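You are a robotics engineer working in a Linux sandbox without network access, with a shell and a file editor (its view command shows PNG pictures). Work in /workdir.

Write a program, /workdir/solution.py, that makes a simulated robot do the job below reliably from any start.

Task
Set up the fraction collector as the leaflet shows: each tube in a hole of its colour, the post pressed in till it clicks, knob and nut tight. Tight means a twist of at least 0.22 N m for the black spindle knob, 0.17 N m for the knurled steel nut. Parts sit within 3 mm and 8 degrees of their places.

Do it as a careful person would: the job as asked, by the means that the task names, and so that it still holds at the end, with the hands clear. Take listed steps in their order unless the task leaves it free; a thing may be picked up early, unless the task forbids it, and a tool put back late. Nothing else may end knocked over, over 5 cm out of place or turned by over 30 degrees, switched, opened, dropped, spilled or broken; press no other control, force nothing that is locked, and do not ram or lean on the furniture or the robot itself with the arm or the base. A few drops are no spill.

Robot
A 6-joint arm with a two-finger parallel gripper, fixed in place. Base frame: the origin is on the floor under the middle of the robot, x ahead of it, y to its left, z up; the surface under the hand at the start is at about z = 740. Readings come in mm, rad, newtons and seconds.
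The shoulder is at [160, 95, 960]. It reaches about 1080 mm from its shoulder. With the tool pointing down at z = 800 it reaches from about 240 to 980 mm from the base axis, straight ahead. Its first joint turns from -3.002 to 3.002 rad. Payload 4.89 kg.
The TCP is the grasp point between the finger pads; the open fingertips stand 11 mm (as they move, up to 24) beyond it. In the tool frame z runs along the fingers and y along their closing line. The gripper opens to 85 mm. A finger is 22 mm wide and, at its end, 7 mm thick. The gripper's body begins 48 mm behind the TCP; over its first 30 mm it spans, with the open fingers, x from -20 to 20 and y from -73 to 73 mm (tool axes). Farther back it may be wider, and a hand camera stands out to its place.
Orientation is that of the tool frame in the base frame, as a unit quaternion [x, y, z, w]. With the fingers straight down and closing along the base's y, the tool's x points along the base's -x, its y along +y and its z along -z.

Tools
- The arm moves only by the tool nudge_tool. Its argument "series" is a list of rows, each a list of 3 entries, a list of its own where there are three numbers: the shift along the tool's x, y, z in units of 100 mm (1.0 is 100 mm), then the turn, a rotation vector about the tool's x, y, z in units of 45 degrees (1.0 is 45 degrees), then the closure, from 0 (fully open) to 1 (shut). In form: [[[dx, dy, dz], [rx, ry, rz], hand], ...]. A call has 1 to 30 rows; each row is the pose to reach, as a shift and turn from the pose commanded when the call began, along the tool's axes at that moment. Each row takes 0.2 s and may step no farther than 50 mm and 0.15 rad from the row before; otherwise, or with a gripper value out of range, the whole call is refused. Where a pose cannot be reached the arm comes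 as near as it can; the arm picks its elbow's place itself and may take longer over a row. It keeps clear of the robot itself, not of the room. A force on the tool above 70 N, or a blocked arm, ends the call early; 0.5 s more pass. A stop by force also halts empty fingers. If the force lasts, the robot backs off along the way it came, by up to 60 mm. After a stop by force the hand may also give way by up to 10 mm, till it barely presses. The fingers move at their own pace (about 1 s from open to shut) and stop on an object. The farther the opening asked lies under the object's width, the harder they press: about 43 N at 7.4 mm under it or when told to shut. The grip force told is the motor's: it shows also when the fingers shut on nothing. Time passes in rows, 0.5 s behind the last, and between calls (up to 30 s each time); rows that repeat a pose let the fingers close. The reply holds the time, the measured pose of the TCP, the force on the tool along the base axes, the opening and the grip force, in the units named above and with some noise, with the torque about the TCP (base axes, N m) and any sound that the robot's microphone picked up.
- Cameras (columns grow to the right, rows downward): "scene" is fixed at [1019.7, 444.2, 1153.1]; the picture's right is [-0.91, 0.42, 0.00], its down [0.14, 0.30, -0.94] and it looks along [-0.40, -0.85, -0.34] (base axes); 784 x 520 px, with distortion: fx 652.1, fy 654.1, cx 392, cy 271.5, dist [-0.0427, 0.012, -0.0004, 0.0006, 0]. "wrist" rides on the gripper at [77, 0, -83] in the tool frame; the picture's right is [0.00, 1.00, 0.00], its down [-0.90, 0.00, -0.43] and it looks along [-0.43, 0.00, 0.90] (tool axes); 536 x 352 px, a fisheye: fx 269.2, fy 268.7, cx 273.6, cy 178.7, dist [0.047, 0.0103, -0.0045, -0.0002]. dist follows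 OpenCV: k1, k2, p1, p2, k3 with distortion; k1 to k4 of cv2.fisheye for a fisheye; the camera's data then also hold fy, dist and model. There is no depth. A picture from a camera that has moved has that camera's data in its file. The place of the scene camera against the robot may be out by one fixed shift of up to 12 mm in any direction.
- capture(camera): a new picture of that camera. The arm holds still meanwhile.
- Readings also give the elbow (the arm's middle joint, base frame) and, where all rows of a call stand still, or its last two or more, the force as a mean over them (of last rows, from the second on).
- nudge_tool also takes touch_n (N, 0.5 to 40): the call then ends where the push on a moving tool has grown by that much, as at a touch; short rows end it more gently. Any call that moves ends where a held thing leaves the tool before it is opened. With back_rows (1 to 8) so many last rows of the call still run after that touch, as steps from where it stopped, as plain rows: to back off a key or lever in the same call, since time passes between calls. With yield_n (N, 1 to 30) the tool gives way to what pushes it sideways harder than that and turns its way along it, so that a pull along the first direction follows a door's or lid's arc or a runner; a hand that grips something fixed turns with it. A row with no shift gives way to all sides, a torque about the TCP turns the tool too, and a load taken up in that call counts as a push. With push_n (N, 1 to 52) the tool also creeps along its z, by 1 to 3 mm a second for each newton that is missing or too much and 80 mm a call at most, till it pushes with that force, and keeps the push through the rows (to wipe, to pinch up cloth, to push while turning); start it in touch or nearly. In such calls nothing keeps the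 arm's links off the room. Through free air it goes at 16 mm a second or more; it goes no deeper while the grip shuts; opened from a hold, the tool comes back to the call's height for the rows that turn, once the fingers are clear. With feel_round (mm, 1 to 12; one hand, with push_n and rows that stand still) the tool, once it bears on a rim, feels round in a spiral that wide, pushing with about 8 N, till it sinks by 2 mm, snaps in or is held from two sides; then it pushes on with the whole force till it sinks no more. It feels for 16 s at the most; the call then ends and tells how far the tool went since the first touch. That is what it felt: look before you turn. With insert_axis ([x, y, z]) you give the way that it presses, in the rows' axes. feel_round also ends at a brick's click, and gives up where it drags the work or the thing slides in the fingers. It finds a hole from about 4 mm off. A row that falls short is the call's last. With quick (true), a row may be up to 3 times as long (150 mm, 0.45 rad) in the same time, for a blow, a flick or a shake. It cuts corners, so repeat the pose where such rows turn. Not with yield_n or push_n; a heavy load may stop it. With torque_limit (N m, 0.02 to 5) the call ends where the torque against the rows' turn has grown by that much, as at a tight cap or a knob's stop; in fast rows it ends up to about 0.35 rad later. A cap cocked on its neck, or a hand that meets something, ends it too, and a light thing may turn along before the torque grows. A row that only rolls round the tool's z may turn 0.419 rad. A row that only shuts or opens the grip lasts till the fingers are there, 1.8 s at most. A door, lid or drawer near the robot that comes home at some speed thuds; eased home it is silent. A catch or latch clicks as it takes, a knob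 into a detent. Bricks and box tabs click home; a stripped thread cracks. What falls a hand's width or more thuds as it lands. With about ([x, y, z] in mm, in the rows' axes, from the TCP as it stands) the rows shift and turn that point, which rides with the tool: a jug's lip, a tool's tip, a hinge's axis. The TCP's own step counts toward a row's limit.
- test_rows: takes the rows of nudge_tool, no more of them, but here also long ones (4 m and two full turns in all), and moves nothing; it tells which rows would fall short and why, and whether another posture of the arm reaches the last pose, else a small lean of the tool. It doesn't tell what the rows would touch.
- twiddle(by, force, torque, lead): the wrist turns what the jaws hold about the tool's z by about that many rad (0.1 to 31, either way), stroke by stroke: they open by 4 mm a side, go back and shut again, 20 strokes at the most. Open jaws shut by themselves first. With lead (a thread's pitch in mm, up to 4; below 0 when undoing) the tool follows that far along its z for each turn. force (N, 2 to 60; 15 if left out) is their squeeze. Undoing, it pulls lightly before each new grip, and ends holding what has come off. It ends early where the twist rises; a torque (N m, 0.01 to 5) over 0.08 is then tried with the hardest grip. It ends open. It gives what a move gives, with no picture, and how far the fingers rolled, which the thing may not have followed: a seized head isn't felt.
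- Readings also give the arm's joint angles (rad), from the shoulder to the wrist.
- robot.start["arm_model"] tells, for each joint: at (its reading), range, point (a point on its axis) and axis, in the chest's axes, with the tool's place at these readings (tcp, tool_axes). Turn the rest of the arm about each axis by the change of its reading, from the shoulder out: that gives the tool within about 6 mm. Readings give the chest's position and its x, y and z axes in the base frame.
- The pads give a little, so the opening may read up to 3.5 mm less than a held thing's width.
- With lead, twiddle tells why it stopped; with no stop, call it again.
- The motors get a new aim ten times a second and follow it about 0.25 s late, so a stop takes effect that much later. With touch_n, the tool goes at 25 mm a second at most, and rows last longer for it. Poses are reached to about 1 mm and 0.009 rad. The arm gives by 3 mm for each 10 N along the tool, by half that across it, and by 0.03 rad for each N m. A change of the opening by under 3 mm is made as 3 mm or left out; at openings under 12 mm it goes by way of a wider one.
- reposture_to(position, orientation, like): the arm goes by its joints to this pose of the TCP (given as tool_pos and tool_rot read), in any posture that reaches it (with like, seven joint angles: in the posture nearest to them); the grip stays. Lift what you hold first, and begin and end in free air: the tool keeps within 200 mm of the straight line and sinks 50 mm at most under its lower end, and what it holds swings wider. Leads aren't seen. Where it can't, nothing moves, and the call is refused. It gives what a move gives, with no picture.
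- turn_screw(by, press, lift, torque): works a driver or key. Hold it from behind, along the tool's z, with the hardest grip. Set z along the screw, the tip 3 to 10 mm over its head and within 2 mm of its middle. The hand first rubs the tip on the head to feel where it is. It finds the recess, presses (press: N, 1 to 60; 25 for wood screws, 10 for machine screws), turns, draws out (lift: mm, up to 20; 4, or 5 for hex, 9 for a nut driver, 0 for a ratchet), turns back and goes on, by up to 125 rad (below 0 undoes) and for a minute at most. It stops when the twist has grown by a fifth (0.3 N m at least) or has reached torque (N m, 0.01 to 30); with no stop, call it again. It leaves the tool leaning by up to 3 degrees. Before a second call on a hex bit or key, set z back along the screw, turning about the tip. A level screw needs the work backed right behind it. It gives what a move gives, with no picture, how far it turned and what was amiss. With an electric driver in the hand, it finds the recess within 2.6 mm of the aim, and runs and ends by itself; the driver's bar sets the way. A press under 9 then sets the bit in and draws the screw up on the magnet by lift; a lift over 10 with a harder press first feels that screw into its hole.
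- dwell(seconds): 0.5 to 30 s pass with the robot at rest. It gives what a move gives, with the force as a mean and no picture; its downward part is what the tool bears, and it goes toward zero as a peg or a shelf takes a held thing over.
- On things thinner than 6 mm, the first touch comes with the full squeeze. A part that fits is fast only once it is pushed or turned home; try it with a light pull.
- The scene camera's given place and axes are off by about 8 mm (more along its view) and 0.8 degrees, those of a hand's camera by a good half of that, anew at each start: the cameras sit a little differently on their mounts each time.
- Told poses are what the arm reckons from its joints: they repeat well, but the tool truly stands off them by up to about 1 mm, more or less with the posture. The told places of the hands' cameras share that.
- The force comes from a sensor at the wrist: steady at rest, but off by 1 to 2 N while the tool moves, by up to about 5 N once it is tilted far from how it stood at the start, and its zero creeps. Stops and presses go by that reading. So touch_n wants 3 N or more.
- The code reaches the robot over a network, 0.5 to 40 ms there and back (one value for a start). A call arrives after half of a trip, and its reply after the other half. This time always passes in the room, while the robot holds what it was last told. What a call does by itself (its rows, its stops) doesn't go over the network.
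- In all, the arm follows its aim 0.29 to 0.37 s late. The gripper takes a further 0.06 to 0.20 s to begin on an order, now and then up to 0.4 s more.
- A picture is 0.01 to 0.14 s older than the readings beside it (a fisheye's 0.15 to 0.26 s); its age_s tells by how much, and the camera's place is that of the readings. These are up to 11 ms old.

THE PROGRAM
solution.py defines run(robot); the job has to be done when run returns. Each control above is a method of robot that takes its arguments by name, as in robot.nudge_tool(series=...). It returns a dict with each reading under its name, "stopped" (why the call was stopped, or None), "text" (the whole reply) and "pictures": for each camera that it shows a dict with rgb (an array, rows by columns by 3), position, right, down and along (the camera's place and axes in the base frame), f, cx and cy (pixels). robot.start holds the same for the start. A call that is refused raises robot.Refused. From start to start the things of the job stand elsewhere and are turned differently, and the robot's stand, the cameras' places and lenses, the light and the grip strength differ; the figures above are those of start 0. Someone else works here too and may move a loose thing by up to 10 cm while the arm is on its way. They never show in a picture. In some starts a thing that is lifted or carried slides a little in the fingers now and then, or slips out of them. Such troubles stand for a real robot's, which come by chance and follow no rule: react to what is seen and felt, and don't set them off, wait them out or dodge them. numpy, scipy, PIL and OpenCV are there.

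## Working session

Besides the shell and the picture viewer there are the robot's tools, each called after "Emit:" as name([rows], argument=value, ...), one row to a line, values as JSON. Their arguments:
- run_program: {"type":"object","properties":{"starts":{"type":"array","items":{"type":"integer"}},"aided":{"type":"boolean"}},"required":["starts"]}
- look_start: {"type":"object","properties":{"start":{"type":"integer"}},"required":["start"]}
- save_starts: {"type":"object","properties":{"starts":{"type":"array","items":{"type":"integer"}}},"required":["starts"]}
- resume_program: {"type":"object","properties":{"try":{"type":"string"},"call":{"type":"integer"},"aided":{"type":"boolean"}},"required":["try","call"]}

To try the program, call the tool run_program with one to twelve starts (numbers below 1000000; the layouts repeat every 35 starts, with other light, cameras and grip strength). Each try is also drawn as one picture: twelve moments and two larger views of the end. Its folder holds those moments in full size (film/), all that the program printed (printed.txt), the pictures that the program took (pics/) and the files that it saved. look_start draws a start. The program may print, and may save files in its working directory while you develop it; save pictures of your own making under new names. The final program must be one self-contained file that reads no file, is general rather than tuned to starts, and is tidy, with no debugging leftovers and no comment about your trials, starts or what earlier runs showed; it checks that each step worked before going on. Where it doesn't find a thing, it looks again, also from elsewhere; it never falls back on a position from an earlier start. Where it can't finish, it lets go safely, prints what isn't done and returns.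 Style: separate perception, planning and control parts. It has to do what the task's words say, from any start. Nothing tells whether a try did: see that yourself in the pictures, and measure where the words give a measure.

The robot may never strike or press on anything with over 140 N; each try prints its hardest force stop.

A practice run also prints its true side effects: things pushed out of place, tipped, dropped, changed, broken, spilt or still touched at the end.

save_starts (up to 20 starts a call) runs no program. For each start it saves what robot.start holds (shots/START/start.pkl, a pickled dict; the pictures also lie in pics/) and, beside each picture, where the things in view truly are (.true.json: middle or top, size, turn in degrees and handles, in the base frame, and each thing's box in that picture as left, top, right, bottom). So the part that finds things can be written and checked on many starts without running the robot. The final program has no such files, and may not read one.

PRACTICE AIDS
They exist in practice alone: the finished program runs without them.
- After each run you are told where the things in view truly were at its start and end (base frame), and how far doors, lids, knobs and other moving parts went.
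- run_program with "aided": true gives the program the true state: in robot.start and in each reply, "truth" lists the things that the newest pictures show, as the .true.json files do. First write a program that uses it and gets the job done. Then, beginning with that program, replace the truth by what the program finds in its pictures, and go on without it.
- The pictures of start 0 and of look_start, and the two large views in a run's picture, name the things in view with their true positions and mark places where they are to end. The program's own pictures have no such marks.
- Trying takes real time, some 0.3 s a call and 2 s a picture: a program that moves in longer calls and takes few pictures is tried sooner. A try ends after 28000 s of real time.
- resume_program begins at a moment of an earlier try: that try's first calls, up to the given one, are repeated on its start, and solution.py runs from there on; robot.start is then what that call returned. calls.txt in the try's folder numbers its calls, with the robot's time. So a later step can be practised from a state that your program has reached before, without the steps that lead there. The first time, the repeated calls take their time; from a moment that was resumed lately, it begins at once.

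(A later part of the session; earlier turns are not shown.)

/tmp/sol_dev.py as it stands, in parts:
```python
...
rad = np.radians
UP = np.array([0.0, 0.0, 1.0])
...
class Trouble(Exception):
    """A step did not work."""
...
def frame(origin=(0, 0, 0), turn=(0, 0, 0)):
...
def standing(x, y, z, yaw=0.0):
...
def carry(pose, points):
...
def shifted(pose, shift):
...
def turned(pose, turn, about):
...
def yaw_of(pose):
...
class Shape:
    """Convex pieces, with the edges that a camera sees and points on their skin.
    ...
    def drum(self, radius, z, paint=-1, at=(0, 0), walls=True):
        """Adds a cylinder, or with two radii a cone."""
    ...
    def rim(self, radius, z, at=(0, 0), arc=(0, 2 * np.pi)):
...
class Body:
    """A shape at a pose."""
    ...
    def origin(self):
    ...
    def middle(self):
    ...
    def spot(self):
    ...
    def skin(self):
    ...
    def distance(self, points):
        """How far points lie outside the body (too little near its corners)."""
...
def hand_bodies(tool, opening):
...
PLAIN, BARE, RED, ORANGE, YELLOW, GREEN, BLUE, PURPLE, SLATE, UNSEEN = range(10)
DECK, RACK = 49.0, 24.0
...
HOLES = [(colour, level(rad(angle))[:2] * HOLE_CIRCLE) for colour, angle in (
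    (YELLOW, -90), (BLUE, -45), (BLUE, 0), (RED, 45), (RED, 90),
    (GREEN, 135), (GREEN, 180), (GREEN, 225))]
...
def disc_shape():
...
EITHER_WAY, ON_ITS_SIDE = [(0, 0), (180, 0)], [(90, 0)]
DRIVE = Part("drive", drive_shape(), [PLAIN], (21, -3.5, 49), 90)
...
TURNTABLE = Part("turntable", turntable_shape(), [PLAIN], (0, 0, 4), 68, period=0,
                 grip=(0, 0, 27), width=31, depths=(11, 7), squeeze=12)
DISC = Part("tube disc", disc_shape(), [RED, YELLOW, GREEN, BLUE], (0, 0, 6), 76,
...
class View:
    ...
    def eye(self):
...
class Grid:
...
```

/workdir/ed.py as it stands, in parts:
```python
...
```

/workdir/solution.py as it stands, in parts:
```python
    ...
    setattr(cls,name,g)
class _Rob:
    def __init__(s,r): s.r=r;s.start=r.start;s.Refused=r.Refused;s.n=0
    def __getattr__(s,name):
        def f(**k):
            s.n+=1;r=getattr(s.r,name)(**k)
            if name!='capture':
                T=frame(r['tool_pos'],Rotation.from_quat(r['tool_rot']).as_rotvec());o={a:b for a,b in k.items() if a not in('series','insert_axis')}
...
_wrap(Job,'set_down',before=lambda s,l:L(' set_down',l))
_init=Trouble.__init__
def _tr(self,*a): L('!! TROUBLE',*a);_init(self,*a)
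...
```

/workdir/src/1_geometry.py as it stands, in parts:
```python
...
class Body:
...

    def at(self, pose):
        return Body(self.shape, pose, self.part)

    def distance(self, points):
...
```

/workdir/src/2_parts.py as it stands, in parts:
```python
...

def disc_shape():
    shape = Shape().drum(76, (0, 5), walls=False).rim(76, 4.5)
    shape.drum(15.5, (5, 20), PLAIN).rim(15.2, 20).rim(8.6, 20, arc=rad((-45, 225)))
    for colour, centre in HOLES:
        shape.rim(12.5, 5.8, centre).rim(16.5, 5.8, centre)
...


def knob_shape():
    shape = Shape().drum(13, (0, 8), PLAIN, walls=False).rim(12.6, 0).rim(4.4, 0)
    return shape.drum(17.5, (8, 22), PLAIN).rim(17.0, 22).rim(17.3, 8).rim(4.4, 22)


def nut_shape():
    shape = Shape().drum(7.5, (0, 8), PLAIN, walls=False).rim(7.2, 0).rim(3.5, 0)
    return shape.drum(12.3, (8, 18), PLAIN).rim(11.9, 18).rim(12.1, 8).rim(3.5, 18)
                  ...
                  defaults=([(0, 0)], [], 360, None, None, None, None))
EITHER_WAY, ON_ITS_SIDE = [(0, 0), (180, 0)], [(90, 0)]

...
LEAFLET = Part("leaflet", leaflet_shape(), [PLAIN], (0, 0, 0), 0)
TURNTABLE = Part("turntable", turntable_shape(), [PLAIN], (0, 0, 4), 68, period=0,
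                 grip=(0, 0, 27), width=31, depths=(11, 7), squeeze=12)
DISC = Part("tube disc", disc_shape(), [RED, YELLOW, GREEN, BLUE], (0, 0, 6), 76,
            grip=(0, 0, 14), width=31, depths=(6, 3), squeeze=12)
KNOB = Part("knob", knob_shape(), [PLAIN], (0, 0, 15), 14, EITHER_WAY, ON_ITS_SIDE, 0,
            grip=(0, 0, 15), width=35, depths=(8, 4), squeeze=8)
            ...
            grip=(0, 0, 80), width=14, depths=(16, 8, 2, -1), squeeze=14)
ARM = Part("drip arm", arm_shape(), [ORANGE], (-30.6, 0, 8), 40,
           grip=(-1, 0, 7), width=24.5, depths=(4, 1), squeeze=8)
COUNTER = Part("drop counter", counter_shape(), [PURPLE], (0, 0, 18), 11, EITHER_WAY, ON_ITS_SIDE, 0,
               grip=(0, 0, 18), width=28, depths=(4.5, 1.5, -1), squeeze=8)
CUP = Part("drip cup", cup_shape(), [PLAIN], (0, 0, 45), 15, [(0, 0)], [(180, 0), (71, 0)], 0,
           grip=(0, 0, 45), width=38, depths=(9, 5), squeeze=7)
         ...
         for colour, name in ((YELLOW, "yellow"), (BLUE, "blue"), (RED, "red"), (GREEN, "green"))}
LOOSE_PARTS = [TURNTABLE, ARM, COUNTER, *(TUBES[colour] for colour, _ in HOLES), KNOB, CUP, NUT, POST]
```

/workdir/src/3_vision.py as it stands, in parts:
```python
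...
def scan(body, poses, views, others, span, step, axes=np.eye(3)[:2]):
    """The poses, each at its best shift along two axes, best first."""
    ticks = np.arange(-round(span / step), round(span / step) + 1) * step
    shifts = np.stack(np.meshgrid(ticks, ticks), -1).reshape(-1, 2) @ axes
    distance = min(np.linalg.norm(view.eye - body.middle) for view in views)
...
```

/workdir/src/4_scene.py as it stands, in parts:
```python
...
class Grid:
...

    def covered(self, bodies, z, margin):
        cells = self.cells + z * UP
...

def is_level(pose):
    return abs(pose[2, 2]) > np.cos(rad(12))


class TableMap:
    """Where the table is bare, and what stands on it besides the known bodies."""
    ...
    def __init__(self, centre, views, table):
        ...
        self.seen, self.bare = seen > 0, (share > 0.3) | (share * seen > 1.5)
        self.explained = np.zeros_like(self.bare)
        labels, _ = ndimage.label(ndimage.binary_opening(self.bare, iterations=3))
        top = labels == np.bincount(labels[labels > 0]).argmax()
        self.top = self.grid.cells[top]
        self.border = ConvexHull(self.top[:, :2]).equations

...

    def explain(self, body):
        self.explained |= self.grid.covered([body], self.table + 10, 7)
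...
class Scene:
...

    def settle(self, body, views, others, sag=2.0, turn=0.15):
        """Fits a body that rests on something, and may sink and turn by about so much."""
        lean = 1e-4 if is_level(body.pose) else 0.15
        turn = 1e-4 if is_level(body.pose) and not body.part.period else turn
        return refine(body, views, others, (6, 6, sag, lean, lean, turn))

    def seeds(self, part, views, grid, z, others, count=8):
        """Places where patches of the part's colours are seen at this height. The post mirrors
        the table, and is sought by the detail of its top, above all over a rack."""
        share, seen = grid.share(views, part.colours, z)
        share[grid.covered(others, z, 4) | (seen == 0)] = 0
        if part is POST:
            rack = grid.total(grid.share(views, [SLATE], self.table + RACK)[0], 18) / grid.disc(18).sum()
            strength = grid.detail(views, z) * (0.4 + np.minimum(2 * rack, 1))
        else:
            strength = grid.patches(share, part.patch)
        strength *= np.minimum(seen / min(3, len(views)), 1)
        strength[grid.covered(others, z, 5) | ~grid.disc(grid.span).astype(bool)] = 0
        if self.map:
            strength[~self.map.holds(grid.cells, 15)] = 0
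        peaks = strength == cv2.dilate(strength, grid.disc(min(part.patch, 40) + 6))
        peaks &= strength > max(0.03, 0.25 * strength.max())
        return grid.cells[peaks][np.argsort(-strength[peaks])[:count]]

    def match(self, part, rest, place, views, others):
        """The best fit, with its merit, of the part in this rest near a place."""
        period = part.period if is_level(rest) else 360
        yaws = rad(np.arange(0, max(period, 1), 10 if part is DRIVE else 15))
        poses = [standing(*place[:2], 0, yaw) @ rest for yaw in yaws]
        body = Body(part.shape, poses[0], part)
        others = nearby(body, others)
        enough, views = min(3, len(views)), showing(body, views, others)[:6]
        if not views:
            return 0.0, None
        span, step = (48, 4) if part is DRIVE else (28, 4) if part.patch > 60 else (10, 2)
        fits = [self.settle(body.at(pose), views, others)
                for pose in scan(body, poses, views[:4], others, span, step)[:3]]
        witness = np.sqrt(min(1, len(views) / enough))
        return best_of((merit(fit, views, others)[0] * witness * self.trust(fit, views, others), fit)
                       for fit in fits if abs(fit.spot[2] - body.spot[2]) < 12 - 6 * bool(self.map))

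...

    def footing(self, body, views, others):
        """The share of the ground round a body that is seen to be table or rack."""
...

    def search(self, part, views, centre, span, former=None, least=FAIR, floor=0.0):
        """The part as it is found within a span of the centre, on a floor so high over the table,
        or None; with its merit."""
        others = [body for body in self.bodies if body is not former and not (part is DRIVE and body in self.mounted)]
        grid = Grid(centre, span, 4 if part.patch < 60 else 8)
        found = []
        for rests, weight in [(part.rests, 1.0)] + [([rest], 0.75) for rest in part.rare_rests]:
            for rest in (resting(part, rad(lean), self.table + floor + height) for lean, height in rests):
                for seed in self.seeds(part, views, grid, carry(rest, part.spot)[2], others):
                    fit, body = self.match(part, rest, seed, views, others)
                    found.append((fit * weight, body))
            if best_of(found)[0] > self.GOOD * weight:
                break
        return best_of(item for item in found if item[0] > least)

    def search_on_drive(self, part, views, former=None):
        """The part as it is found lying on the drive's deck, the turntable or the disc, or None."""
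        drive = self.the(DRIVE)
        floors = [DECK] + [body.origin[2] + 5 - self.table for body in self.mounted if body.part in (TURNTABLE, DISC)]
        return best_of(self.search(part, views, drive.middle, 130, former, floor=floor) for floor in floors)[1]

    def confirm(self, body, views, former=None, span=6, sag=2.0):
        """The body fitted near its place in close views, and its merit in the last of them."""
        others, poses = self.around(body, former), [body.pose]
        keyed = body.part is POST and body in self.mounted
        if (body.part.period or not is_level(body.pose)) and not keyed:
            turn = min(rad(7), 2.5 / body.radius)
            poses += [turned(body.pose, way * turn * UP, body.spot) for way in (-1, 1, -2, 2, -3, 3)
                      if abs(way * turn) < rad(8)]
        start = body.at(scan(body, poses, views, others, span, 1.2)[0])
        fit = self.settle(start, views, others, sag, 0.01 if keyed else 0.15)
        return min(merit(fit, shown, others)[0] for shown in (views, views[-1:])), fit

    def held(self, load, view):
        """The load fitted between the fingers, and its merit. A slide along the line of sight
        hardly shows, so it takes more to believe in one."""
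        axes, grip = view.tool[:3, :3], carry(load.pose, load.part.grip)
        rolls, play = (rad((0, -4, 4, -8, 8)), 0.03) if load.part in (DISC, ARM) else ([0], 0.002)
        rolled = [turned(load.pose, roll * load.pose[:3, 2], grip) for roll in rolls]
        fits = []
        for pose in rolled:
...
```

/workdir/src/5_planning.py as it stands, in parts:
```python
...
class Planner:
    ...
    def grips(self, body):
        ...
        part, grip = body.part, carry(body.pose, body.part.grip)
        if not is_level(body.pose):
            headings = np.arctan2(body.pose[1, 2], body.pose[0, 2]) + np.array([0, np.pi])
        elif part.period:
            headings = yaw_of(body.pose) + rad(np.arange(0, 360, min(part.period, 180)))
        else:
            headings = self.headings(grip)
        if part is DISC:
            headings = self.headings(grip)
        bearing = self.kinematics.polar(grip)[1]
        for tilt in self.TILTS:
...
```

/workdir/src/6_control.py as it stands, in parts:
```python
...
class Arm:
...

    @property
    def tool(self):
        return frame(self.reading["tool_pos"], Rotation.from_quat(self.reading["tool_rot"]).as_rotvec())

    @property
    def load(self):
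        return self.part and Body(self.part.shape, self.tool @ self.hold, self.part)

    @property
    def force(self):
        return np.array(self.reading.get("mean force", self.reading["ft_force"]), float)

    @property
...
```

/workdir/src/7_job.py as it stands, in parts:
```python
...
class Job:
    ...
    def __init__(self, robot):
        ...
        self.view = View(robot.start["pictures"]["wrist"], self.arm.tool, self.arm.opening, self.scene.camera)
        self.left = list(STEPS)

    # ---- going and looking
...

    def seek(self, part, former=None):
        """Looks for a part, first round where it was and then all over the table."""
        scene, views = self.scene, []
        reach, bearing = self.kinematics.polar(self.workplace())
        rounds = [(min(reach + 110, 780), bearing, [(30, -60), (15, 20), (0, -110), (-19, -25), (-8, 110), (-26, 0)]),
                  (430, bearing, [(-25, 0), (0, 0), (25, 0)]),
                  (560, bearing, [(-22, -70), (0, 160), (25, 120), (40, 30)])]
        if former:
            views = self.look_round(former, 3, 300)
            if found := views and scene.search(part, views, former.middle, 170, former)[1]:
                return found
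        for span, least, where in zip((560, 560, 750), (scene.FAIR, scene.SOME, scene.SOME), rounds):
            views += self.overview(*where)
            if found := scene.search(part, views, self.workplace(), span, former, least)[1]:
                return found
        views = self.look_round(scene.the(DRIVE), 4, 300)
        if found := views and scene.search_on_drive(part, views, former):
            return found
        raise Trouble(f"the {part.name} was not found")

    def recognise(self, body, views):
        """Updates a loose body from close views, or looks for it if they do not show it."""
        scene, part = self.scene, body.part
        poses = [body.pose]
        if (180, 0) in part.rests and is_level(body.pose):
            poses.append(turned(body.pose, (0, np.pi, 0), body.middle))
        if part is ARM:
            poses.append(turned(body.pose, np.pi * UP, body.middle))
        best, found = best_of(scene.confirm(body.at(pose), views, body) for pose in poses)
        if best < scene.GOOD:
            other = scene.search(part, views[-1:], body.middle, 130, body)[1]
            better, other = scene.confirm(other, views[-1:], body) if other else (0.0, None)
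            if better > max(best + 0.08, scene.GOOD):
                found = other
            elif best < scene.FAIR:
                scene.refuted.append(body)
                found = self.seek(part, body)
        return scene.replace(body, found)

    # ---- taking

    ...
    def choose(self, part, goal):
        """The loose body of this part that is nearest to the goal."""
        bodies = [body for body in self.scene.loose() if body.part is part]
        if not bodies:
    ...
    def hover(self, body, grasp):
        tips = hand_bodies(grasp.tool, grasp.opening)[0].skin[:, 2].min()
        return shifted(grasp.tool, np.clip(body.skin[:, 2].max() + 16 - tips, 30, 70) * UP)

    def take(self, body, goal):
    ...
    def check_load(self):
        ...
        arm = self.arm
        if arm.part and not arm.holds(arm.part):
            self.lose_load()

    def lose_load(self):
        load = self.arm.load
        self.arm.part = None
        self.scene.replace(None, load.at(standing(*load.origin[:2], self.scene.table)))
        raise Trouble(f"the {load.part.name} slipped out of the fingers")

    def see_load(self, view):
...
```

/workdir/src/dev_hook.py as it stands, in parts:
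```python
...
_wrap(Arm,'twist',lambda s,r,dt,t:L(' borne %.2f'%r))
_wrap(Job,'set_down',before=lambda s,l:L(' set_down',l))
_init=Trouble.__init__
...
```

```bash
cd /workdir; cp -r src old/src_024; cat > e1.py <<'E'
from ed import *
# ---- parts
sub(P,'''def disc_shape():
    shape = Shape().drum(76, (0, 5), walls=False).rim(76, 4.5)
    shape.drum(15.5, (5, 20), PLAIN).rim(15.2, 20).rim(8.6, 20, arc=rad((-45, 225)))
    for colour, centre in HOLES:''','''def disc_shape(holes):
    shape = Shape().drum(76, (0, 5), walls=False).rim(76, 4.5)
    shape.drum(15.5, (5, 20), PLAIN).rim(15.2, 20).rim(8.6, 20, arc=rad((-45, 225)))
    for colour, centre in holes:''')
sub(P,"Shape().drum(13, (0, 8), PLAIN, walls=False)","Shape().drum(12.8, (0, 8), PLAIN)")
sub(P,"Shape().drum(7.5, (0, 8), PLAIN, walls=False)","Shape().drum(7.4, (0, 8), PLAIN)")
sub(P,"EITHER_WAY, ON_ITS_SIDE = [(0, 0), (180, 0)], [(90, 0)]",
"FLAT, EITHER_WAY, ON_ITS_SIDE = [(0, 0)], [(0, 0), (180, 0)], [(90, 0)]\nPROPPED_UP = [(lean, 0) for lean in (9, 19, 30, 42)]")
sub(P,'''(0, 0, 4), 68, period=0,
''','''(0, 0, 4), 68, FLAT, PROPPED_UP, 0,
''')
sub(P,'''disc_shape(), [RED, YELLOW, GREEN, BLUE], (0, 0, 6), 76,
            grip=(0, 0, 14), width=31, depths=(6, 3), squeeze=12)
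''','''disc_shape(HOLES), [RED, YELLOW, GREEN, BLUE], (0, 0, 6), 76, FLAT, PROPPED_UP,
            grip=(0, 0, 14), width=31, depths=(6, 3), squeeze=12)
BLANK_DISC = DISC._replace(name="blank disc", shape=disc_shape([]), period=0)
''')
sub(P,"(-30.6, 0, 8), 40,\n","(-30.6, 0, 8), 40, FLAT, [(lean, 0) for lean in (16, -16, 35, -35)],\n")
sub(P,"15, [(0, 0)], [(180, 0), (71, 0)], 0,","15, FLAT, [(180, 0), (71, 0)], 0,")
sub(P,"LOOSE_PARTS = [","PLATES, RACKED = [TURNTABLE, DISC, BLANK_DISC], [POST, *TUBES.values()]\nLOOSE_PARTS = [")
# ---- geometry
sub(G,'''    def at(self, pose):
        return Body(self.shape, pose, self.part)
''','''    @property
    def is_level(self):
        """Whether it stands upright or upside down. Only a plate can rest at a slight lean."""
        return abs(self.pose[2, 2]) > np.cos(rad(2.5 if self.part in PLATES else 10))

    def at(self, pose):
        return Body(self.shape, pose, self.part)

    def levelled(self):
        axis = self.pose[:3, 2]
        return self.at(turned(self.pose, np.cross(axis, np.sign(axis[2]) * UP), self.middle))
''')
# ---- vision
sub(V,'''at its best shift along two axes, best first."""
    ticks = np.arange(-round(span / step), round(span / step) + 1) * step
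    shifts = np.stack(np.meshgrid(ticks, ticks), -1).reshape(-1, 2) @ axes''','''at its best shift along the axes, best first."""
    ticks = np.arange(-round(span / step), round(span / step) + 1) * step
    shifts = np.stack(np.meshgrid(*[ticks] * len(axes)), -1).reshape(-1, len(axes)) @ axes''')
# ---- scene
sub(S,'''    def covered(self, bodies, z, margin):''','''    def peaks(self, field, apart, least):
        """The cells where the field has a peak, the highest first."""
        peaks = (field == cv2.dilate(field, self.disc(apart))) & (field > least)
        return self.cells[peaks][np.argsort(-field[peaks])]

    def lookup(self, field, points):
        indices = np.round((points - self.cells[0, 0]) / self.step).astype(int).clip(0, len(field) - 1)
        return field[indices[..., 1], indices[..., 0]]

    def covered(self, bodies, z, margin):''')
sub(S,'''def is_level(pose):
    return abs(pose[2, 2]) > np.cos(rad(12))


''','')
sub(S,'''        self.explained = np.zeros_like(self.bare)
''','''        self.explained = np.zeros_like(self.bare)
        self.detail = self.grid.detail(views, table + 10)
        slate = self.grid.share(views, [SLATE], table + RACK)[0] > 0.5
        self.racks = ndimage.binary_opening(ndimage.binary_closing(slate, self.grid.disc(14)), self.grid.disc(14))
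''')
sub(S,'''    def explain(self, body):''','''    def rack_at(self, points):
        return self.grid.lookup(self.racks, points)

    def novelties(self, views, bodies):
        """Places where the views show a small thing that was not there before, the plainest first."""
        grid, z = self.grid, self.table + 10
        before = np.maximum(grid.patches(self.detail * ~self.explained, 10), 0)
        news = grid.patches(grid.detail(views, z), 10) - cv2.dilate(before, grid.disc(12))
        news *= self.seen & self.holds(grid.cells, 10) & ~self.racks & ~grid.covered(bodies, z, 8)
        return grid.peaks(news * (grid.share(views, [BARE], z)[1] > 1), 30, 0.17)

    def explain(self, body):''')
between(S,"    def settle(","    def footing(",'''    def settle(self, body, views, others, sag=2.0, turn=0.15):
        """Fits a body that rests on something, and may sink and turn by about so much."""
        if body.is_level:
            return refine(body.levelled(), views, others, (6, 6, sag, 1e-4, 1e-4, turn if body.part.period else 1e-4))
        if body.part in PLATES:
            return refine(body, views, others, (8, 8, 8, 0.15, 0.15, 0.15), reaches=(6, 5, 4, 3, 2, 1.5, 1.5))
        return refine(body, views, others, (6, 6, sag, 0.15, 0.15, turn))

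    def seeds(self, part, views, grid, z, others, count=8):
        """Places where patches of the part's colours are seen at this height. The post mirrors
        the table, and is sought by the detail of its top, above all over a rack."""
        share, seen = grid.share(views, part.colours, z)
        share[grid.covered(others, z, 4) | (seen == 0)] = 0
        if part is POST:
            rack = grid.total(grid.share(views, [SLATE], self.table + RACK)[0], 18) / grid.disc(18).sum()
            strength = grid.detail(views, z) * (0.4 + np.minimum(2 * rack, 1))
        else:
            strength = grid.patches(share, part.patch)
        strength *= np.minimum(seen / min(3, len(views)), 1)
        strength[~grid.disc(grid.span).astype(bool)] = 0
        if part not in PLATES or z < self.table + 10:
            strength[grid.covered(others, z, 5)] = 0
        if self.map:
            strength[~self.map.holds(grid.cells, 15)] = 0
            strength[self.map.rack_at(grid.cells) & (part not in RACKED) & (z < self.table + RACK)] = 0
        return grid.peaks(strength, min(part.patch, 40) + 6, max(0.03, 0.25 * strength.max()))[:count]

    def match(self, part, rest, place, views, others):
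        """The best fit, with its merit, of the part in this rest near a place."""
        body = Body(part.shape, shifted(rest, place * (1, 1, 0)), part)
        others = nearby(body, others)
        enough, views = min(3, len(views)), showing(body, views, others)[:6]
        if not views:
            return 0.0, None
        if part in PLATES and not body.is_level:
            fits = self.propped_fits(body, views, others)
        else:
            yaws = rad(np.arange(0, max(part.period, 1) if body.is_level else 360, 10 if part is DRIVE else 15))
            span, step = (48, 4) if part is DRIVE else (28, 4) if part in PLATES else (10, 2)
            poses = scan(body, [turned(body.pose, yaw * UP, body.spot) for yaw in yaws], views[:4], others, span, step)
            fits = [self.settle(body.at(pose), views, others) for pose in poses[:3]]
            fits = [fit for fit in fits if abs(fit.spot[2] - body.spot[2]) < (6 if self.map else 12)]
        witness = np.sqrt(min(1, len(views) / enough))
        return best_of((merit(fit, views, others)[0] * witness * self.trust(fit, views, others), fit) for fit in fits)

    def propped_fits(self, body, views, others):
        """Fits of a plate that leans on something: by its outline, and the disc then by its holes."""
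        plate = Body(BLANK_DISC.shape, body.pose, BLANK_DISC) if body.part is DISC else body
        poses = [turned(body.pose, yaw * UP, body.spot) for yaw in rad(np.arange(0, 360, 15))]
        fits = [self.settle(plate.at(pose), views, others)
                for pose in scan(plate, poses, views[:4], others, 28, 4, np.eye(3))[:3]]
        if body.part is not DISC:
            return fits
        plate = max(fits, key=lambda fit: merit(fit, views, others)[0])
        poses = [plate.pose @ frame(turn=spin * UP) for spin in rad(np.arange(0, 360, 6))]
        return [self.settle(body.at(scan(body, poses, views[:4], others, 3, 3)[0]), views, others)]

    def trust(self, body, views, others):
        """Less than 1 for a fit that lies in another body or a rack, is mostly hidden, has no bare
        table round it, or is where a close look has not shown this part."""
        if any(other.distance([body.spot])[0] < 0 or other.part.grip and body.distance(other.skin).min() < -6
               and body.part is not DISC for other in others):
            return 0.0
        trust = min(1, max(view.share_shown(body, others) for view in views) / 0.5)
        if body.part.patch < 60 and body.skin[:, 2].min() < self.table + RACK / 2:
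            if self.map.rack_at(body.middle) and body.middle[2] < self.table + RACK:
                return 0.0
            trust *= min(1, self.footing(body, views, others) / (0.4 if body.is_level else 0.8)) ** 2
        return trust * 0.7 ** self.refutals(body)

    def refutals(self, body):
        return sum(other.part is body.part and np.linalg.norm(other.middle - body.middle) < 25 for other in self.refuted)

''')
between(S,"    def search(self","    def confirm(",'''    def search(self, part, views, centre, span, former=None, least=FAIR, floor=0.0):
        """The part as it is found within a span of the centre, on a floor so high over the table,
        or None; with its merit."""
        others = [body for body in self.bodies if body is not former and not (part is DRIVE and body in self.mounted)]
        grid = Grid(centre, span, 4 if part.patch < 60 else 8)
        found = []
        for rests, weight in [(part.rests, 1.0)] + [([rest], 0.75) for rest in part.rare_rests if self.map]:
            for rest in (resting(part, rad(lean), self.table + floor + height) for lean, height in rests):
                count = 2 if part in PLATES and weight < 1 else 8
                for seed in self.seeds(part, views, grid, carry(rest, part.spot)[2], others, count):
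                    fit, body = self.match(part, rest, seed, views, others)
                    found.append((fit * weight, body))
            if best_of(found)[0] > self.GOOD * weight:
                break
        return best_of(item for item in found if item[0] > least)

    def search_on_drive(self, part, views, centre, span):
        """The part as it is found on the drive's deck, the turntable or the disc, or None; with its merit."""
        floors = [DECK] + [body.origin[2] + 5 - self.table for body in self.mounted if body.part in PLATES]
        fits = (self.search(part, views, centre, span, floor=floor) for floor in floors[:1 if part in PLATES else 3])
        return best_of(fit for fit in fits if fit[1] and self.over_drive(fit[1], fit[1].part.patch))

    def over_drive(self, body, margin):
        return self.the(DRIVE).distance([np.r_[body.middle[:2], self.table + DECK / 2]])[0] < margin

    def guesses(self, part, views, former, centre, span):
        """Where the part may be: near its former place, where something new lies, on the drive,
        or anywhere within a span of the centre."""
        if former:
            yield self.search(part, views, former.middle, 170)[1]
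            if part not in PLATES:
                for place in self.map.novelties(views, self.bodies)[:3]:
                    yield Body(part.shape, shifted(resting(part, 0, self.table), place), part)
            if self.over_drive(former, 120):
                yield self.search_on_drive(part, views, self.the(DRIVE).middle, 130)[1]
        yield self.search(part, views, centre, span, least=self.SOME)[1]

    def identify(self, guess, views):
        """The part as close views show it near a guess, in any rest; or None."""
        part, span = guess.part, 25 + guess.radius
        fits = [self.search(part, views, guess.middle, span, least=self.SOME if self.map.rack_at(guess.middle)
                            or not self.map.grid.lookup(self.map.detail, guess.middle) > 0.3 else self.FAIR)]
        if self.over_drive(guess, part.patch):
            fits.append(self.search_on_drive(part, views, guess.middle, span))
        return best_of(fits)[1]

''')
sub(S,'''        fits = [self.search(part, views, guess.middle, span, least=self.SOME if self.map.rack_at(guess.middle)
                            or not self.map.grid.lookup(self.map.detail, guess.middle) > 0.3 else self.FAIR)]
''','''        fits = [self.search(part, views, guess.middle, span, least=self.SOME)]
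''')
sub(S,"if (body.part.period or not is_level(body.pose)) and not keyed:","if (body.part.period or not body.is_level) and not keyed:")
# ---- planning
sub(PL,'''        if not is_level(body.pose):
            headings = np.arctan2(body.pose[1, 2], body.pose[0, 2]) + np.array([0, np.pi])
        elif part.period:
            headings = yaw_of(body.pose) + rad(np.arange(0, 360, min(part.period, 180)))
        else:
            headings = self.headings(grip)
        if part is DISC:
            headings = self.headings(grip)
''','''        if part is ARM or part is POST and body.is_level:
            headings = yaw_of(body.pose) + rad(np.arange(0, 360, min(part.period, 180)))
        elif body.is_level:
            headings = self.headings(grip)
        else:
            headings = np.arctan2(body.pose[1, 2], body.pose[0, 2]) + np.array([0, np.pi])
''')
# ---- job
sub(J,"        self.left = list(STEPS)\n","        self.left, self.lost = list(STEPS), None\n")
between(J,"    def seek(","    # ---- taking",'''    def seek(self, part, former=None):
        """Looks for a part, first round where it was and then all over the table."""
        scene, views = self.scene, []
        scene.replace(former, None)
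        reach, bearing = self.kinematics.polar(self.workplace())
        rounds = [(self.look_round, former, 4, 330)] * bool(former) + [
            (self.overview, min(reach + 110, 780), bearing,
             [(30, -60), (15, 20), (0, -110), (-19, -25), (-8, 110), (-26, 0)]),
            (self.overview, 430, bearing, [(-25, 0), (0, 0), (25, 0)]),
            (self.overview, 560, bearing, [(-22, -70), (0, 160), (25, 120), (40, 30)]),
            (self.look_round, scene.the(DRIVE), 4, 300)]
        for number, (look, *arguments) in enumerate(rounds):
            views += look(*arguments)
            for guess in views and scene.guesses(part, views, former, self.workplace(), 560 if number < 2 else 750):
                if guess and scene.refutals(guess) < 2 and (found := self.inspect(guess)):
                    return found
        raise Trouble(f"the {part.name} was not found")

    def inspect(self, guess):
        """Looks at a guess from nearby. Returns the body that is found there, or None."""
        scene = self.scene
        scene.bodies.append(guess)
        try:
            views = self.look_round(guess, 3, 190 + guess.radius)
        finally:
            scene.replace(guess, None)
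        found = views and scene.identify(guess, views)
        if not found:
            scene.refuted += [guess, guess]
        return found

    def recognise(self, body, views):
        """Updates a loose body from close views, or looks for it if they do not show it."""
        scene, part = self.scene, body.part
        poses = [body.pose]
        if (180, 0) in part.rests and body.is_level:
            poses.append(turned(body.pose, (0, np.pi, 0), body.middle))
        if part is ARM:
            poses.append(turned(body.pose, np.pi * body.pose[:3, 2], body.middle))
        best, found = best_of(scene.confirm(body.at(pose), views, body) for pose in poses)
        if best < scene.GOOD:
            other = scene.search(part, views[-1:], body.middle, 130, body)[1]
            better, other = scene.confirm(other, views[-1:], body) if other else (0.0, None)
            if best < scene.FAIR:
                scene.refuted.append(body)
            if better > max(best + 0.08, scene.GOOD):
                found = other
            elif best < scene.FAIR:
                found = self.seek(part, body)
        return scene.replace(body, found)

''')
sub(J,'''        """The loose body of this part that is nearest to the goal."""
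        bodies =''','''        """The loose body of this part that is nearest to the goal. What was lost is found first."""
        if self.lost:
            lost, self.lost = self.lost, None
            self.attempt(lambda: self.scene.replace(None, self.seek(part, lost)))
        bodies =''')
sub(J,'''        tips = hand_bodies(grasp.tool, grasp.opening)[0].skin[:, 2].min()
        return shifted(grasp.tool, np.clip(body.skin[:, 2].max() + 16 - tips, 30, 70) * UP)
''','''        """The pose over a grasp in which the fingers are clear of the body and its neighbours."""
        tips = hand_bodies(grasp.tool, grasp.opening)[0].skin[:, 2].min()
        least, obstacles = np.clip(body.skin[:, 2].max() + 16 - tips, 30, 70), self.planner.obstacles(without=body)
        poses = [shifted(grasp.tool, (least + more) * UP) for more in (0, 20, 40, 60)]
        return max(poses, key=lambda pose: min(obstacles.slack(pose, grasp.opening), 6))
''')
sub(J,'''        if arm.part and not arm.holds(arm.part):
            self.lose_load()

    def lose_load(self):
        load = self.arm.load
        self.arm.part = None
        self.scene.replace(None, load.at(standing(*load.origin[:2], self.scene.table)))
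        raise Trouble(f"the {load.part.name} slipped out of the fingers")
''','''        if arm.part and not arm.holds(arm.part):
            self.lost, arm.part = arm.load.at(standing(*arm.load.origin[:2], self.scene.table)), None
            raise Trouble(f"the {self.lost.part.name} slipped out of the fingers")
''')
# ---- hook
sub(H,"_wrap(Job,'set_down'","""_wrap(Job,'inspect',lambda s,r,dt,g:L(' inspected',_b(g),'->',_b(r or None)))
_wrap(Job,'set_down'""")
E
python e1.py; grep -n "is_level(" src/*.py; ./build.sh dev; python -c "import solution"; cat build.sh
```

```text
src/1_geometry.py:203:    def is_level(self):
2090 solution.py
#!/bin/bash
# build.sh [dev]
cd /workdir
cat src/[0-9]*.py > solution.py
[ "$1" = dev ] && cat src/dev_hook.py >> solution.py
python -m py_compile solution.py && (python -m pyflakes solution.py 2>/dev/null; wc -l solution.py)
```

```bash
cd /workdir; cat > e2.py <<'E'
from ed import *
sub(H,"            s.n+=1;r=getattr(s.r,name)(**k)\n","""            s.n+=1;cut=name=='nudge_tool' and _armed[0] and len(k)==1 and len(k['series'])>9
            if cut:
                n=_rng[0].integers(3,len(k['series'])-4);k['series']=[[a,b,c if i<n else max(0,c-0.3)] for i,(a,b,c) in enumerate(k['series'][:n+2])];_armed[0]=False;L('!! TESTDROP')
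            r=getattr(s.r,name)(**k)
            if cut: r=dict(r,stopped='test drop')
""")
sub(H,"class _Rob:","_armed=[False];_rng=[None];_want=[False];DROP={}\nclass _Rob:")
sub(H,"_init=Trouble.__init__","""def _step(s,st):
    if _rng[0] is None: _rng[0]=np.random.default_rng(int(s.robot.start['pictures']['wrist']['rgb'].sum()))
    _want[0]=_rng[0].random()<DROP.get(st.part.name,DROP.get('*',0))
def _took(s,r,dt,*a): _armed[0],_want[0]=_want[0],False
_wrap(Job,'carry_out',before=_step);_wrap(Job,'take',_took)
_init=Trouble.__init__""")
sub('build.sh','python -m py_compile','[ -n "$2" ] && echo "DROP=$2" >> solution.py\npython -m py_compile')
E
python e2.py; ./build.sh dev
```

```text
2100 solution.py
```

Emit:
run_program(starts=[73,71])

```text
start 73: the program ran to its end; ended at 1133 s after 404 calls; force stops 0; side effects: none; picture: runs/025_start73/film.png
truly, at the start (base frame, mm): collector drive middle [415.0, 655.0, 802.0], turned -45.0 degrees; silver turntable middle [234.0, 778.0, 758.0], turned -45.0 degrees; black tube disc middle [484.0, 349.0, 750.0], turned -148.0 degrees; red collection tube middle [-15.0, 715.0, 775.0], turned -123.0 degrees; red collection tube middle [810.0, 550.0, 775.0], turned -43.0 degrees; green collection tube middle [57.0, 759.0, 775.0], turned -153.0 degrees; green collection tube middle [713.0, 435.0, 775.0], turned -132.0 degrees; green collection tube middle [327.0, 574.0, 775.0], turned 161.0 degrees; yellow collection tube middle [721.0, 582.0, 775.0], turned -96.0 degrees; blue collection tube middle [73.0, 910.0, 775.0], turned -138.0 degrees; blue collection tube middle [488.0, 757.0, 775.0], turned -124.0 degrees; orange drip arm middle [112.0, 549.0, 746.0], turned 41.0 degrees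; purple drop counter middle [185.0, 672.0, 752.0], turned 100.0 degrees; steel drip cup middle [185.0, 993.0, 765.0], turned 94.0 degrees; black spindle knob middle [68.0, 669.0, 751.0], turned -154.0 degrees; square post middle [181.0, 909.0, 802.0], turned -45.0 degrees
truly, at the end (base frame, mm): collector drive middle [415.0, 655.0, 802.0], turned -45.0 degrees; silver turntable middle [404.0, 672.0, 814.0], turned -60.0 degrees; black tube disc middle [403.0, 672.0, 842.0], turned -45.0 degrees; red collection tube middle [444.0, 713.0, 835.0], turned -143.0 degrees; red collection tube middle [461.0, 671.0, 835.0], turned -50.0 degrees; green collection tube middle [363.0, 712.0, 835.0], turned -176.0 degrees; green collection tube middle [345.0, 672.0, 835.0], turned -98.0 degrees; green collection tube middle [403.0, 730.0, 835.0], turned 124.0 degrees; yellow collection tube middle [363.0, 631.0, 835.0], turned -71.0 degrees; blue collection tube middle [444.0, 631.0, 835.0], turned -167.0 degrees; blue collection tube middle [404.0, 613.0, 835.0], turned -169.0 degrees; orange drip arm middle [481.0, 651.0, 890.0], turned -45.0 degrees; purple drop counter middle [461.0, 672.0, 898.0], turned 79.0 degrees; steel drip cup middle [461.0, 672.0, 915.0], turned 71.0 degrees; black spindle knob middle [403.0, 672.0, 863.0], turned 150.0 degrees; square post middle [503.0, 630.0, 848.0], turned -45.0 degrees
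All is set up.

start 71: the program ran to its end; ended at 1223 s after 444 calls; force stops 0; side effects: none; picture: runs/025_start71/film.png
truly, at the start (base frame, mm): collector drive middle [486.0, 443.0, 802.0], turned -45.0 degrees; silver turntable middle [271.0, 522.0, 758.0], turned -133.0 degrees; black tube disc middle [573.0, 116.0, 750.0], turned -167.0 degrees; red collection tube middle [274.0, 716.0, 775.0], turned 135.0 degrees; red collection tube middle [583.0, 515.0, 775.0], turned 55.0 degrees; green collection tube middle [372.0, 590.0, 775.0], turned -174.0 degrees; green collection tube middle [909.0, 410.0, 775.0], turned -116.0 degrees; green collection tube middle [472.0, 805.0, 775.0], turned -84.0 degrees; yellow collection tube middle [828.0, 405.0, 775.0], turned 121.0 degrees; blue collection tube middle [268.0, 770.0, 775.0], turned 39.0 degrees; blue collection tube middle [398.0, 270.0, 775.0], turned -43.0 degrees; orange drip arm middle [297.0, 341.0, 746.0], turned -103.0 degrees; purple drop counter middle [168.0, 728.0, 752.0], turned -140.0 degrees; steel drip cup middle [100.0, 643.0, 765.0], turned -132.0 degrees; black spindle knob middle [342.0, 218.0, 751.0], turned 4.0 degrees; square post middle [166.0, 590.0, 802.0], turned -48.0 degrees
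truly, at the end (base frame, mm): collector drive middle [485.0, 443.0, 802.0], turned -45.0 degrees; silver turntable middle [474.0, 460.0, 814.0], turned -147.0 degrees; black tube disc middle [474.0, 459.0, 842.0], turned -45.0 degrees; red collection tube middle [515.0, 500.0, 835.0], turned 140.0 degrees; red collection tube middle [532.0, 459.0, 835.0], turned 57.0 degrees; green collection tube middle [474.0, 517.0, 835.0], turned 146.0 degrees; green collection tube middle [416.0, 459.0, 835.0], turned -59.0 degrees; green collection tube middle [432.0, 500.0, 835.0], turned -22.0 degrees; yellow collection tube middle [433.0, 418.0, 835.0], turned -177.0 degrees; blue collection tube middle [515.0, 419.0, 835.0], turned -5.0 degrees; blue collection tube middle [474.0, 401.0, 835.0], turned -66.0 degrees; orange drip arm middle [552.0, 439.0, 890.0], turned -46.0 degrees; purple drop counter middle [532.0, 459.0, 898.0], turned -179.0 degrees; steel drip cup middle [531.0, 459.0, 915.0], turned -175.0 degrees; black spindle knob middle [474.0, 459.0, 863.0], turned -8.0 degrees; square post middle [573.0, 418.0, 848.0], turned -45.0 degrees
All is set up.
```

```bash
cd /workdir; N=14 python sm.py 025
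```

```text
## 025_start71 t1223 views 117 feel: tube disc,arm,arm,arm | low: 
   yellow@42: held 0.52 d [-1.3  0.7  5.7] a0.0
   yellow@43: held 0.53 d [-1.1  0.9  5.4] a0.1
   yellow@44: held 0.35 d [-1.3  0.7  5.3] a0.0
   arm@98: held 0.55 d [-2.9 -0.   3.4] a1.0
## 025_start73 t1134 views 116 feel: yellow,blue,post,arm | low: 
```

```bash
cd /workdir; ./build.sh dev "{'*':.2,'turntable':.5,'tube disc':.7,'knob':.6,'nut':1,'post':.6,'drip arm':.7,'drop counter':.8,'drip cup':1}"
```

```text
2101 solution.py
```

Emit:
run_program(starts=[73,71,2,4])

```text
start 73: the program ran to its end; ended at 974 s after 335 calls; force stops 0; side effects: none; picture: runs/026_start73/film.png
truly, at the start (base frame, mm): collector drive middle [415.0, 655.0, 802.0], turned -45.0 degrees; silver turntable middle [234.0, 778.0, 758.0], turned -45.0 degrees; black tube disc middle [484.0, 349.0, 750.0], turned -148.0 degrees; red collection tube middle [-15.0, 715.0, 775.0], turned -123.0 degrees; red collection tube middle [810.0, 550.0, 775.0], turned -43.0 degrees; green collection tube middle [57.0, 759.0, 775.0], turned -153.0 degrees; green collection tube middle [713.0, 435.0, 775.0], turned -132.0 degrees; green collection tube middle [327.0, 574.0, 775.0], turned 161.0 degrees; yellow collection tube middle [721.0, 582.0, 775.0], turned -96.0 degrees; blue collection tube middle [73.0, 910.0, 775.0], turned -138.0 degrees; blue collection tube middle [488.0, 757.0, 775.0], turned -124.0 degrees; orange drip arm middle [112.0, 549.0, 746.0], turned 41.0 degrees; purple drop counter middle [185.0, 672.0, 752.0], turned 100.0 degrees; steel drip cup middle [185.0, 993.0, 765.0], turned 94.0 degrees; black spindle knob middle [68.0, 669.0, 751.0], turned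 -154.0 degrees; square post middle [181.0, 909.0, 802.0], turned -45.0 degrees
truly, at the end (base frame, mm): collector drive middle [415.0, 655.0, 802.0], turned -45.0 degrees; silver turntable middle [403.0, 672.0, 814.0], turned -143.0 degrees; black tube disc middle [403.0, 672.0, 842.0], turned -45.0 degrees; red collection tube middle [-15.0, 715.0, 775.0], turned -123.0 degrees; red collection tube middle [609.0, 641.0, 751.0], turned -132.0 degrees; green collection tube middle [57.0, 759.0, 775.0], turned -153.0 degrees; green collection tube middle [713.0, 435.0, 775.0], turned -132.0 degrees; green collection tube middle [308.0, 560.0, 751.0], turned 22.0 degrees; yellow collection tube middle [363.0, 630.0, 835.0], turned -73.0 degrees; blue collection tube middle [444.0, 631.0, 835.0], turned -168.0 degrees; blue collection tube middle [404.0, 613.0, 835.0], turned -179.0 degrees; orange drip arm middle [112.0, 549.0, 746.0], turned 41.0 degrees; purple drop counter middle [185.0, 672.0, 752.0], turned 100.0 degrees; steel drip cup middle [185.0, 993.0, 765.0], turned 94.0 degrees; black spindle knob middle [403.0, 672.0, 863.0], turned 55.0 degrees; square post middle [181.0, 909.0, 802.0], turned -45.0 degrees
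Trouble: the turntable slipped out of the fingers.
Trouble: the tube disc slipped out of the fingers.
Trouble: the knob slipped out of the fingers.
Trouble: the fingers met something on their way to the knob.
Trouble: the fingers met something on their way to the knob.
Trouble: the red tube slipped out of the fingers.
Trouble: the fingers met something on their way to the red tube.
Trouble: the fingers met something on their way to the red tube.
Trouble: the fingers met something on their way to the red tube.
Trouble: the fingers met something on their way to the red tube.
Trouble: the red tube could not be fitted.
Not done: red tube, red tube, green tube, green tube, green tube, post, drip arm, nut, drop counter, drip cup

start 71: the program ran to its end; ended at 747 s after 240 calls; force stops 0; side effects: none; picture: runs/026_start71/film.png
truly, at the start (base frame, mm): collector drive middle [486.0, 443.0, 802.0], turned -45.0 degrees; silver turntable middle [271.0, 522.0, 758.0], turned -133.0 degrees; black tube disc middle [573.0, 116.0, 750.0], turned -167.0 degrees; red collection tube middle [274.0, 716.0, 775.0], turned 135.0 degrees; red collection tube middle [583.0, 515.0, 775.0], turned 55.0 degrees; green collection tube middle [372.0, 590.0, 775.0], turned -174.0 degrees; green collection tube middle [909.0, 410.0, 775.0], turned -116.0 degrees; green collection tube middle [472.0, 805.0, 775.0], turned -84.0 degrees; yellow collection tube middle [828.0, 405.0, 775.0], turned 121.0 degrees; blue collection tube middle [268.0, 770.0, 775.0], turned 39.0 degrees; blue collection tube middle [398.0, 270.0, 775.0], turned -43.0 degrees; orange drip arm middle [297.0, 341.0, 746.0], turned -103.0 degrees; purple drop counter middle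 [168.0, 728.0, 752.0], turned -140.0 degrees; steel drip cup middle [100.0, 643.0, 765.0], turned -132.0 degrees; black spindle knob middle [342.0, 218.0, 751.0], turned 4.0 degrees; square post middle [166.0, 590.0, 802.0], turned -48.0 degrees
truly, at the end (base frame, mm): collector drive middle [485.0, 443.0, 802.0], turned -45.0 degrees; silver turntable middle [474.0, 459.0, 814.0], turned -147.0 degrees; black tube disc middle [474.0, 460.0, 842.0], turned -45.0 degrees; red collection tube middle [274.0, 716.0, 775.0], turned 135.0 degrees; red collection tube middle [583.0, 515.0, 775.0], turned 55.0 degrees; green collection tube middle [372.0, 590.0, 775.0], turned -174.0 degrees; green collection tube middle [909.0, 410.0, 775.0], turned -116.0 degrees; green collection tube middle [472.0, 805.0, 775.0], turned -84.0 degrees; yellow collection tube middle [434.0, 419.0, 835.0], turned -174.0 degrees; blue collection tube middle [268.0, 770.0, 775.0], turned 39.0 degrees; blue collection tube middle [399.0, 364.0, 751.0], turned -128.0 degrees; orange drip arm middle [297.0, 341.0, 746.0], turned -103.0 degrees; purple drop counter middle [168.0, 728.0, 752.0], turned -140.0 degrees; steel drip cup middle [100.0, 643.0, 765.0], turned -132.0 degrees; black spindle knob middle [474.0, 459.0, 863.0], turned -6.0 degrees; square post middle [166.0, 590.0, 802.0], turned -48.0 degrees
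Trouble: the tube disc slipped out of the fingers.
Trouble: the knob slipped out of the fingers.
Trouble: the blue tube slipped out of the fingers.
Trouble: there is no room to take the blue tube.
Trouble: there is no room to take the blue tube.
Trouble: there is no room to take the blue tube.
Trouble: there is no room to take the blue tube.
Trouble: the blue tube could not be fitted.
Not done: blue tube, blue tube, red tube, red tube, green tube, green tube, green tube, post, drip arm, nut, drop counter, drip cup

start 2: the program ran to its end; ended at 494 s after 189 calls; force stops 0; side effects: none; picture: runs/026_start2/film.png
truly, at the start (base frame, mm): collector drive middle [514.0, -556.0, 802.0], turned -135.0 degrees; silver turntable middle [637.0, -375.0, 758.0], turned -135.0 degrees; black tube disc middle [272.0, -685.0, 750.0], turned 93.0 degrees; red collection tube middle [527.0, -207.0, 775.0], turned 106.0 degrees; red collection tube middle [403.0, -943.0, 775.0], turned 143.0 degrees; green collection tube middle [853.0, -493.0, 775.0], turned -137.0 degrees; green collection tube middle [328.0, -885.0, 775.0], turned 154.0 degrees; green collection tube middle [764.0, -244.0, 775.0], turned -176.0 degrees; yellow collection tube middle [566.0, -679.0, 775.0], turned -92.0 degrees; blue collection tube middle [837.0, -365.0, 775.0], turned -18.0 degrees; blue collection tube middle [616.0, -645.0, 775.0], turned -66.0 degrees; orange drip arm middle [380.0, -476.0, 746.0], turned 34.0 degrees; purple drop counter middle [468.0, -401.0, 752.0], turned -35.0 degrees; steel drip cup middle [791.0, -180.0, 765.0], turned -134.0 degrees; black spindle knob middle [448.0, -302.0, 751.0], turned 127.0 degrees; square post middle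 [767.0, -343.0, 802.0], turned -135.0 degrees
truly, at the end (base frame, mm): collector drive middle [514.0, -556.0, 802.0], turned -135.0 degrees; silver turntable middle [531.0, -545.0, 814.0], turned -155.0 degrees; black tube disc middle [531.0, -544.0, 842.0], turned -135.0 degrees; red collection tube middle [527.0, -207.0, 775.0], turned 106.0 degrees; red collection tube middle [403.0, -943.0, 775.0], turned 143.0 degrees; green collection tube middle [853.0, -493.0, 775.0], turned -137.0 degrees; green collection tube middle [328.0, -885.0, 775.0], turned 154.0 degrees; green collection tube middle [764.0, -244.0, 775.0], turned -176.0 degrees; yellow collection tube middle [566.0, -679.0, 775.0], turned -92.0 degrees; blue collection tube middle [837.0, -365.0, 775.0], turned -18.0 degrees; blue collection tube middle [616.0, -645.0, 775.0], turned -66.0 degrees; orange drip arm middle [380.0, -476.0, 746.0], turned 34.0 degrees; purple drop counter middle [477.0, -371.0, 752.0], turned -7.0 degrees; steel drip cup middle [791.0, -180.0, 765.0], turned -134.0 degrees; black spindle knob middle [376.0, -543.0, 751.0], turned -27.0 degrees; square post middle [767.0, -343.0, 802.0], turned -135.0 degrees
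Trouble: the turntable slipped out of the fingers.
Trouble: the tube disc slipped out of the fingers.
Trouble: the knob slipped out of the fingers.
Trouble: the fingers met something on their way to the knob.
Trouble: the fingers met something on their way to the knob.
Trouble: the fingers met something on their way to the knob.
Trouble: the fingers met something on their way to the knob.
Trouble: the knob could not be fitted.
Not done: knob, yellow tube, blue tube, blue tube, red tube, red tube, green tube, green tube, green tube, post, drip arm, nut, drop counter, drip cup

start 4: the program ran to its end; ended at 1030 s after 342 calls; force stops 0; side effects: none; picture: runs/026_start4/film.png
truly, at the start (base frame, mm): collector drive middle [698.0, 372.0, 802.0], turned -45.0 degrees; silver turntable middle [519.0, 510.0, 758.0], turned -47.0 degrees; black tube disc middle [751.0, 109.0, 750.0], turned 48.0 degrees; red collection tube middle [557.0, 758.0, 775.0], turned 47.0 degrees; red collection tube middle [857.0, 209.0, 775.0], turned 165.0 degrees; green collection tube middle [439.0, 259.0, 775.0], turned 56.0 degrees; green collection tube middle [809.0, 270.0, 775.0], turned -62.0 degrees; green collection tube middle [670.0, 697.0, 775.0], turned -147.0 degrees; yellow collection tube middle [904.0, 176.0, 775.0], turned 178.0 degrees; blue collection tube middle [641.0, 661.0, 775.0], turned -83.0 degrees; blue collection tube middle [847.0, 419.0, 775.0], turned -175.0 degrees; orange drip arm middle [566.0, 207.0, 746.0], turned -44.0 degrees; purple drop counter middle [418.0, 425.0, 752.0], turned 20.0 degrees; steel drip cup middle [248.0, 534.0, 765.0], turned 157.0 degrees; black spindle knob middle [606.0, 268.0, 751.0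], turned -3.0 degrees; square post middle [449.0, 684.0, 802.0], turned -43.0 degrees
truly, at the end (base frame, mm): collector drive middle [697.0, 372.0, 802.0], turned -45.0 degrees; silver turntable middle [686.0, 389.0, 814.0], turned -83.0 degrees; black tube disc middle [768.0, -105.0, 750.0], turned -91.0 degrees; red collection tube middle [557.0, 758.0, 775.0], turned 47.0 degrees; red collection tube middle [857.0, 209.0, 775.0], turned 165.0 degrees; green collection tube middle [439.0, 259.0, 775.0], turned 56.0 degrees; green collection tube middle [809.0, 270.0, 775.0], turned -62.0 degrees; green collection tube middle [670.0, 697.0, 775.0], turned -147.0 degrees; yellow collection tube middle [904.0, 176.0, 775.0], turned 178.0 degrees; blue collection tube middle [641.0, 661.0, 775.0], turned -83.0 degrees; blue collection tube middle [847.0, 419.0, 775.0], turned -175.0 degrees; orange drip arm middle [566.0, 207.0, 746.0], turned -44.0 degrees; purple drop counter middle [418.0, 425.0, 752.0], turned 20.0 degrees; steel drip cup middle [248.0, 534.0, 765.0], turned 157.0 degrees; black spindle knob middle [606.0, 268.0, 751.0], turned -3.0 degrees; square post middle [449.0, 684.0, 802.0], turned -43.0 degrees
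Trouble: the turntable slipped out of the fingers.
Trouble: the tube disc slipped out of the fingers.
Trouble: the tube disc did not go in.
Trouble: the tube disc did not go in.
Trouble: the tube disc did not go in.
Trouble: the tube disc did not go in.
Trouble: the tube disc could not be fitted.
Not done: tube disc, knob, yellow tube, blue tube, blue tube, red tube, red tube, green tube, green tube, green tube, post, drip arm, nut, drop counter, drip cup
```

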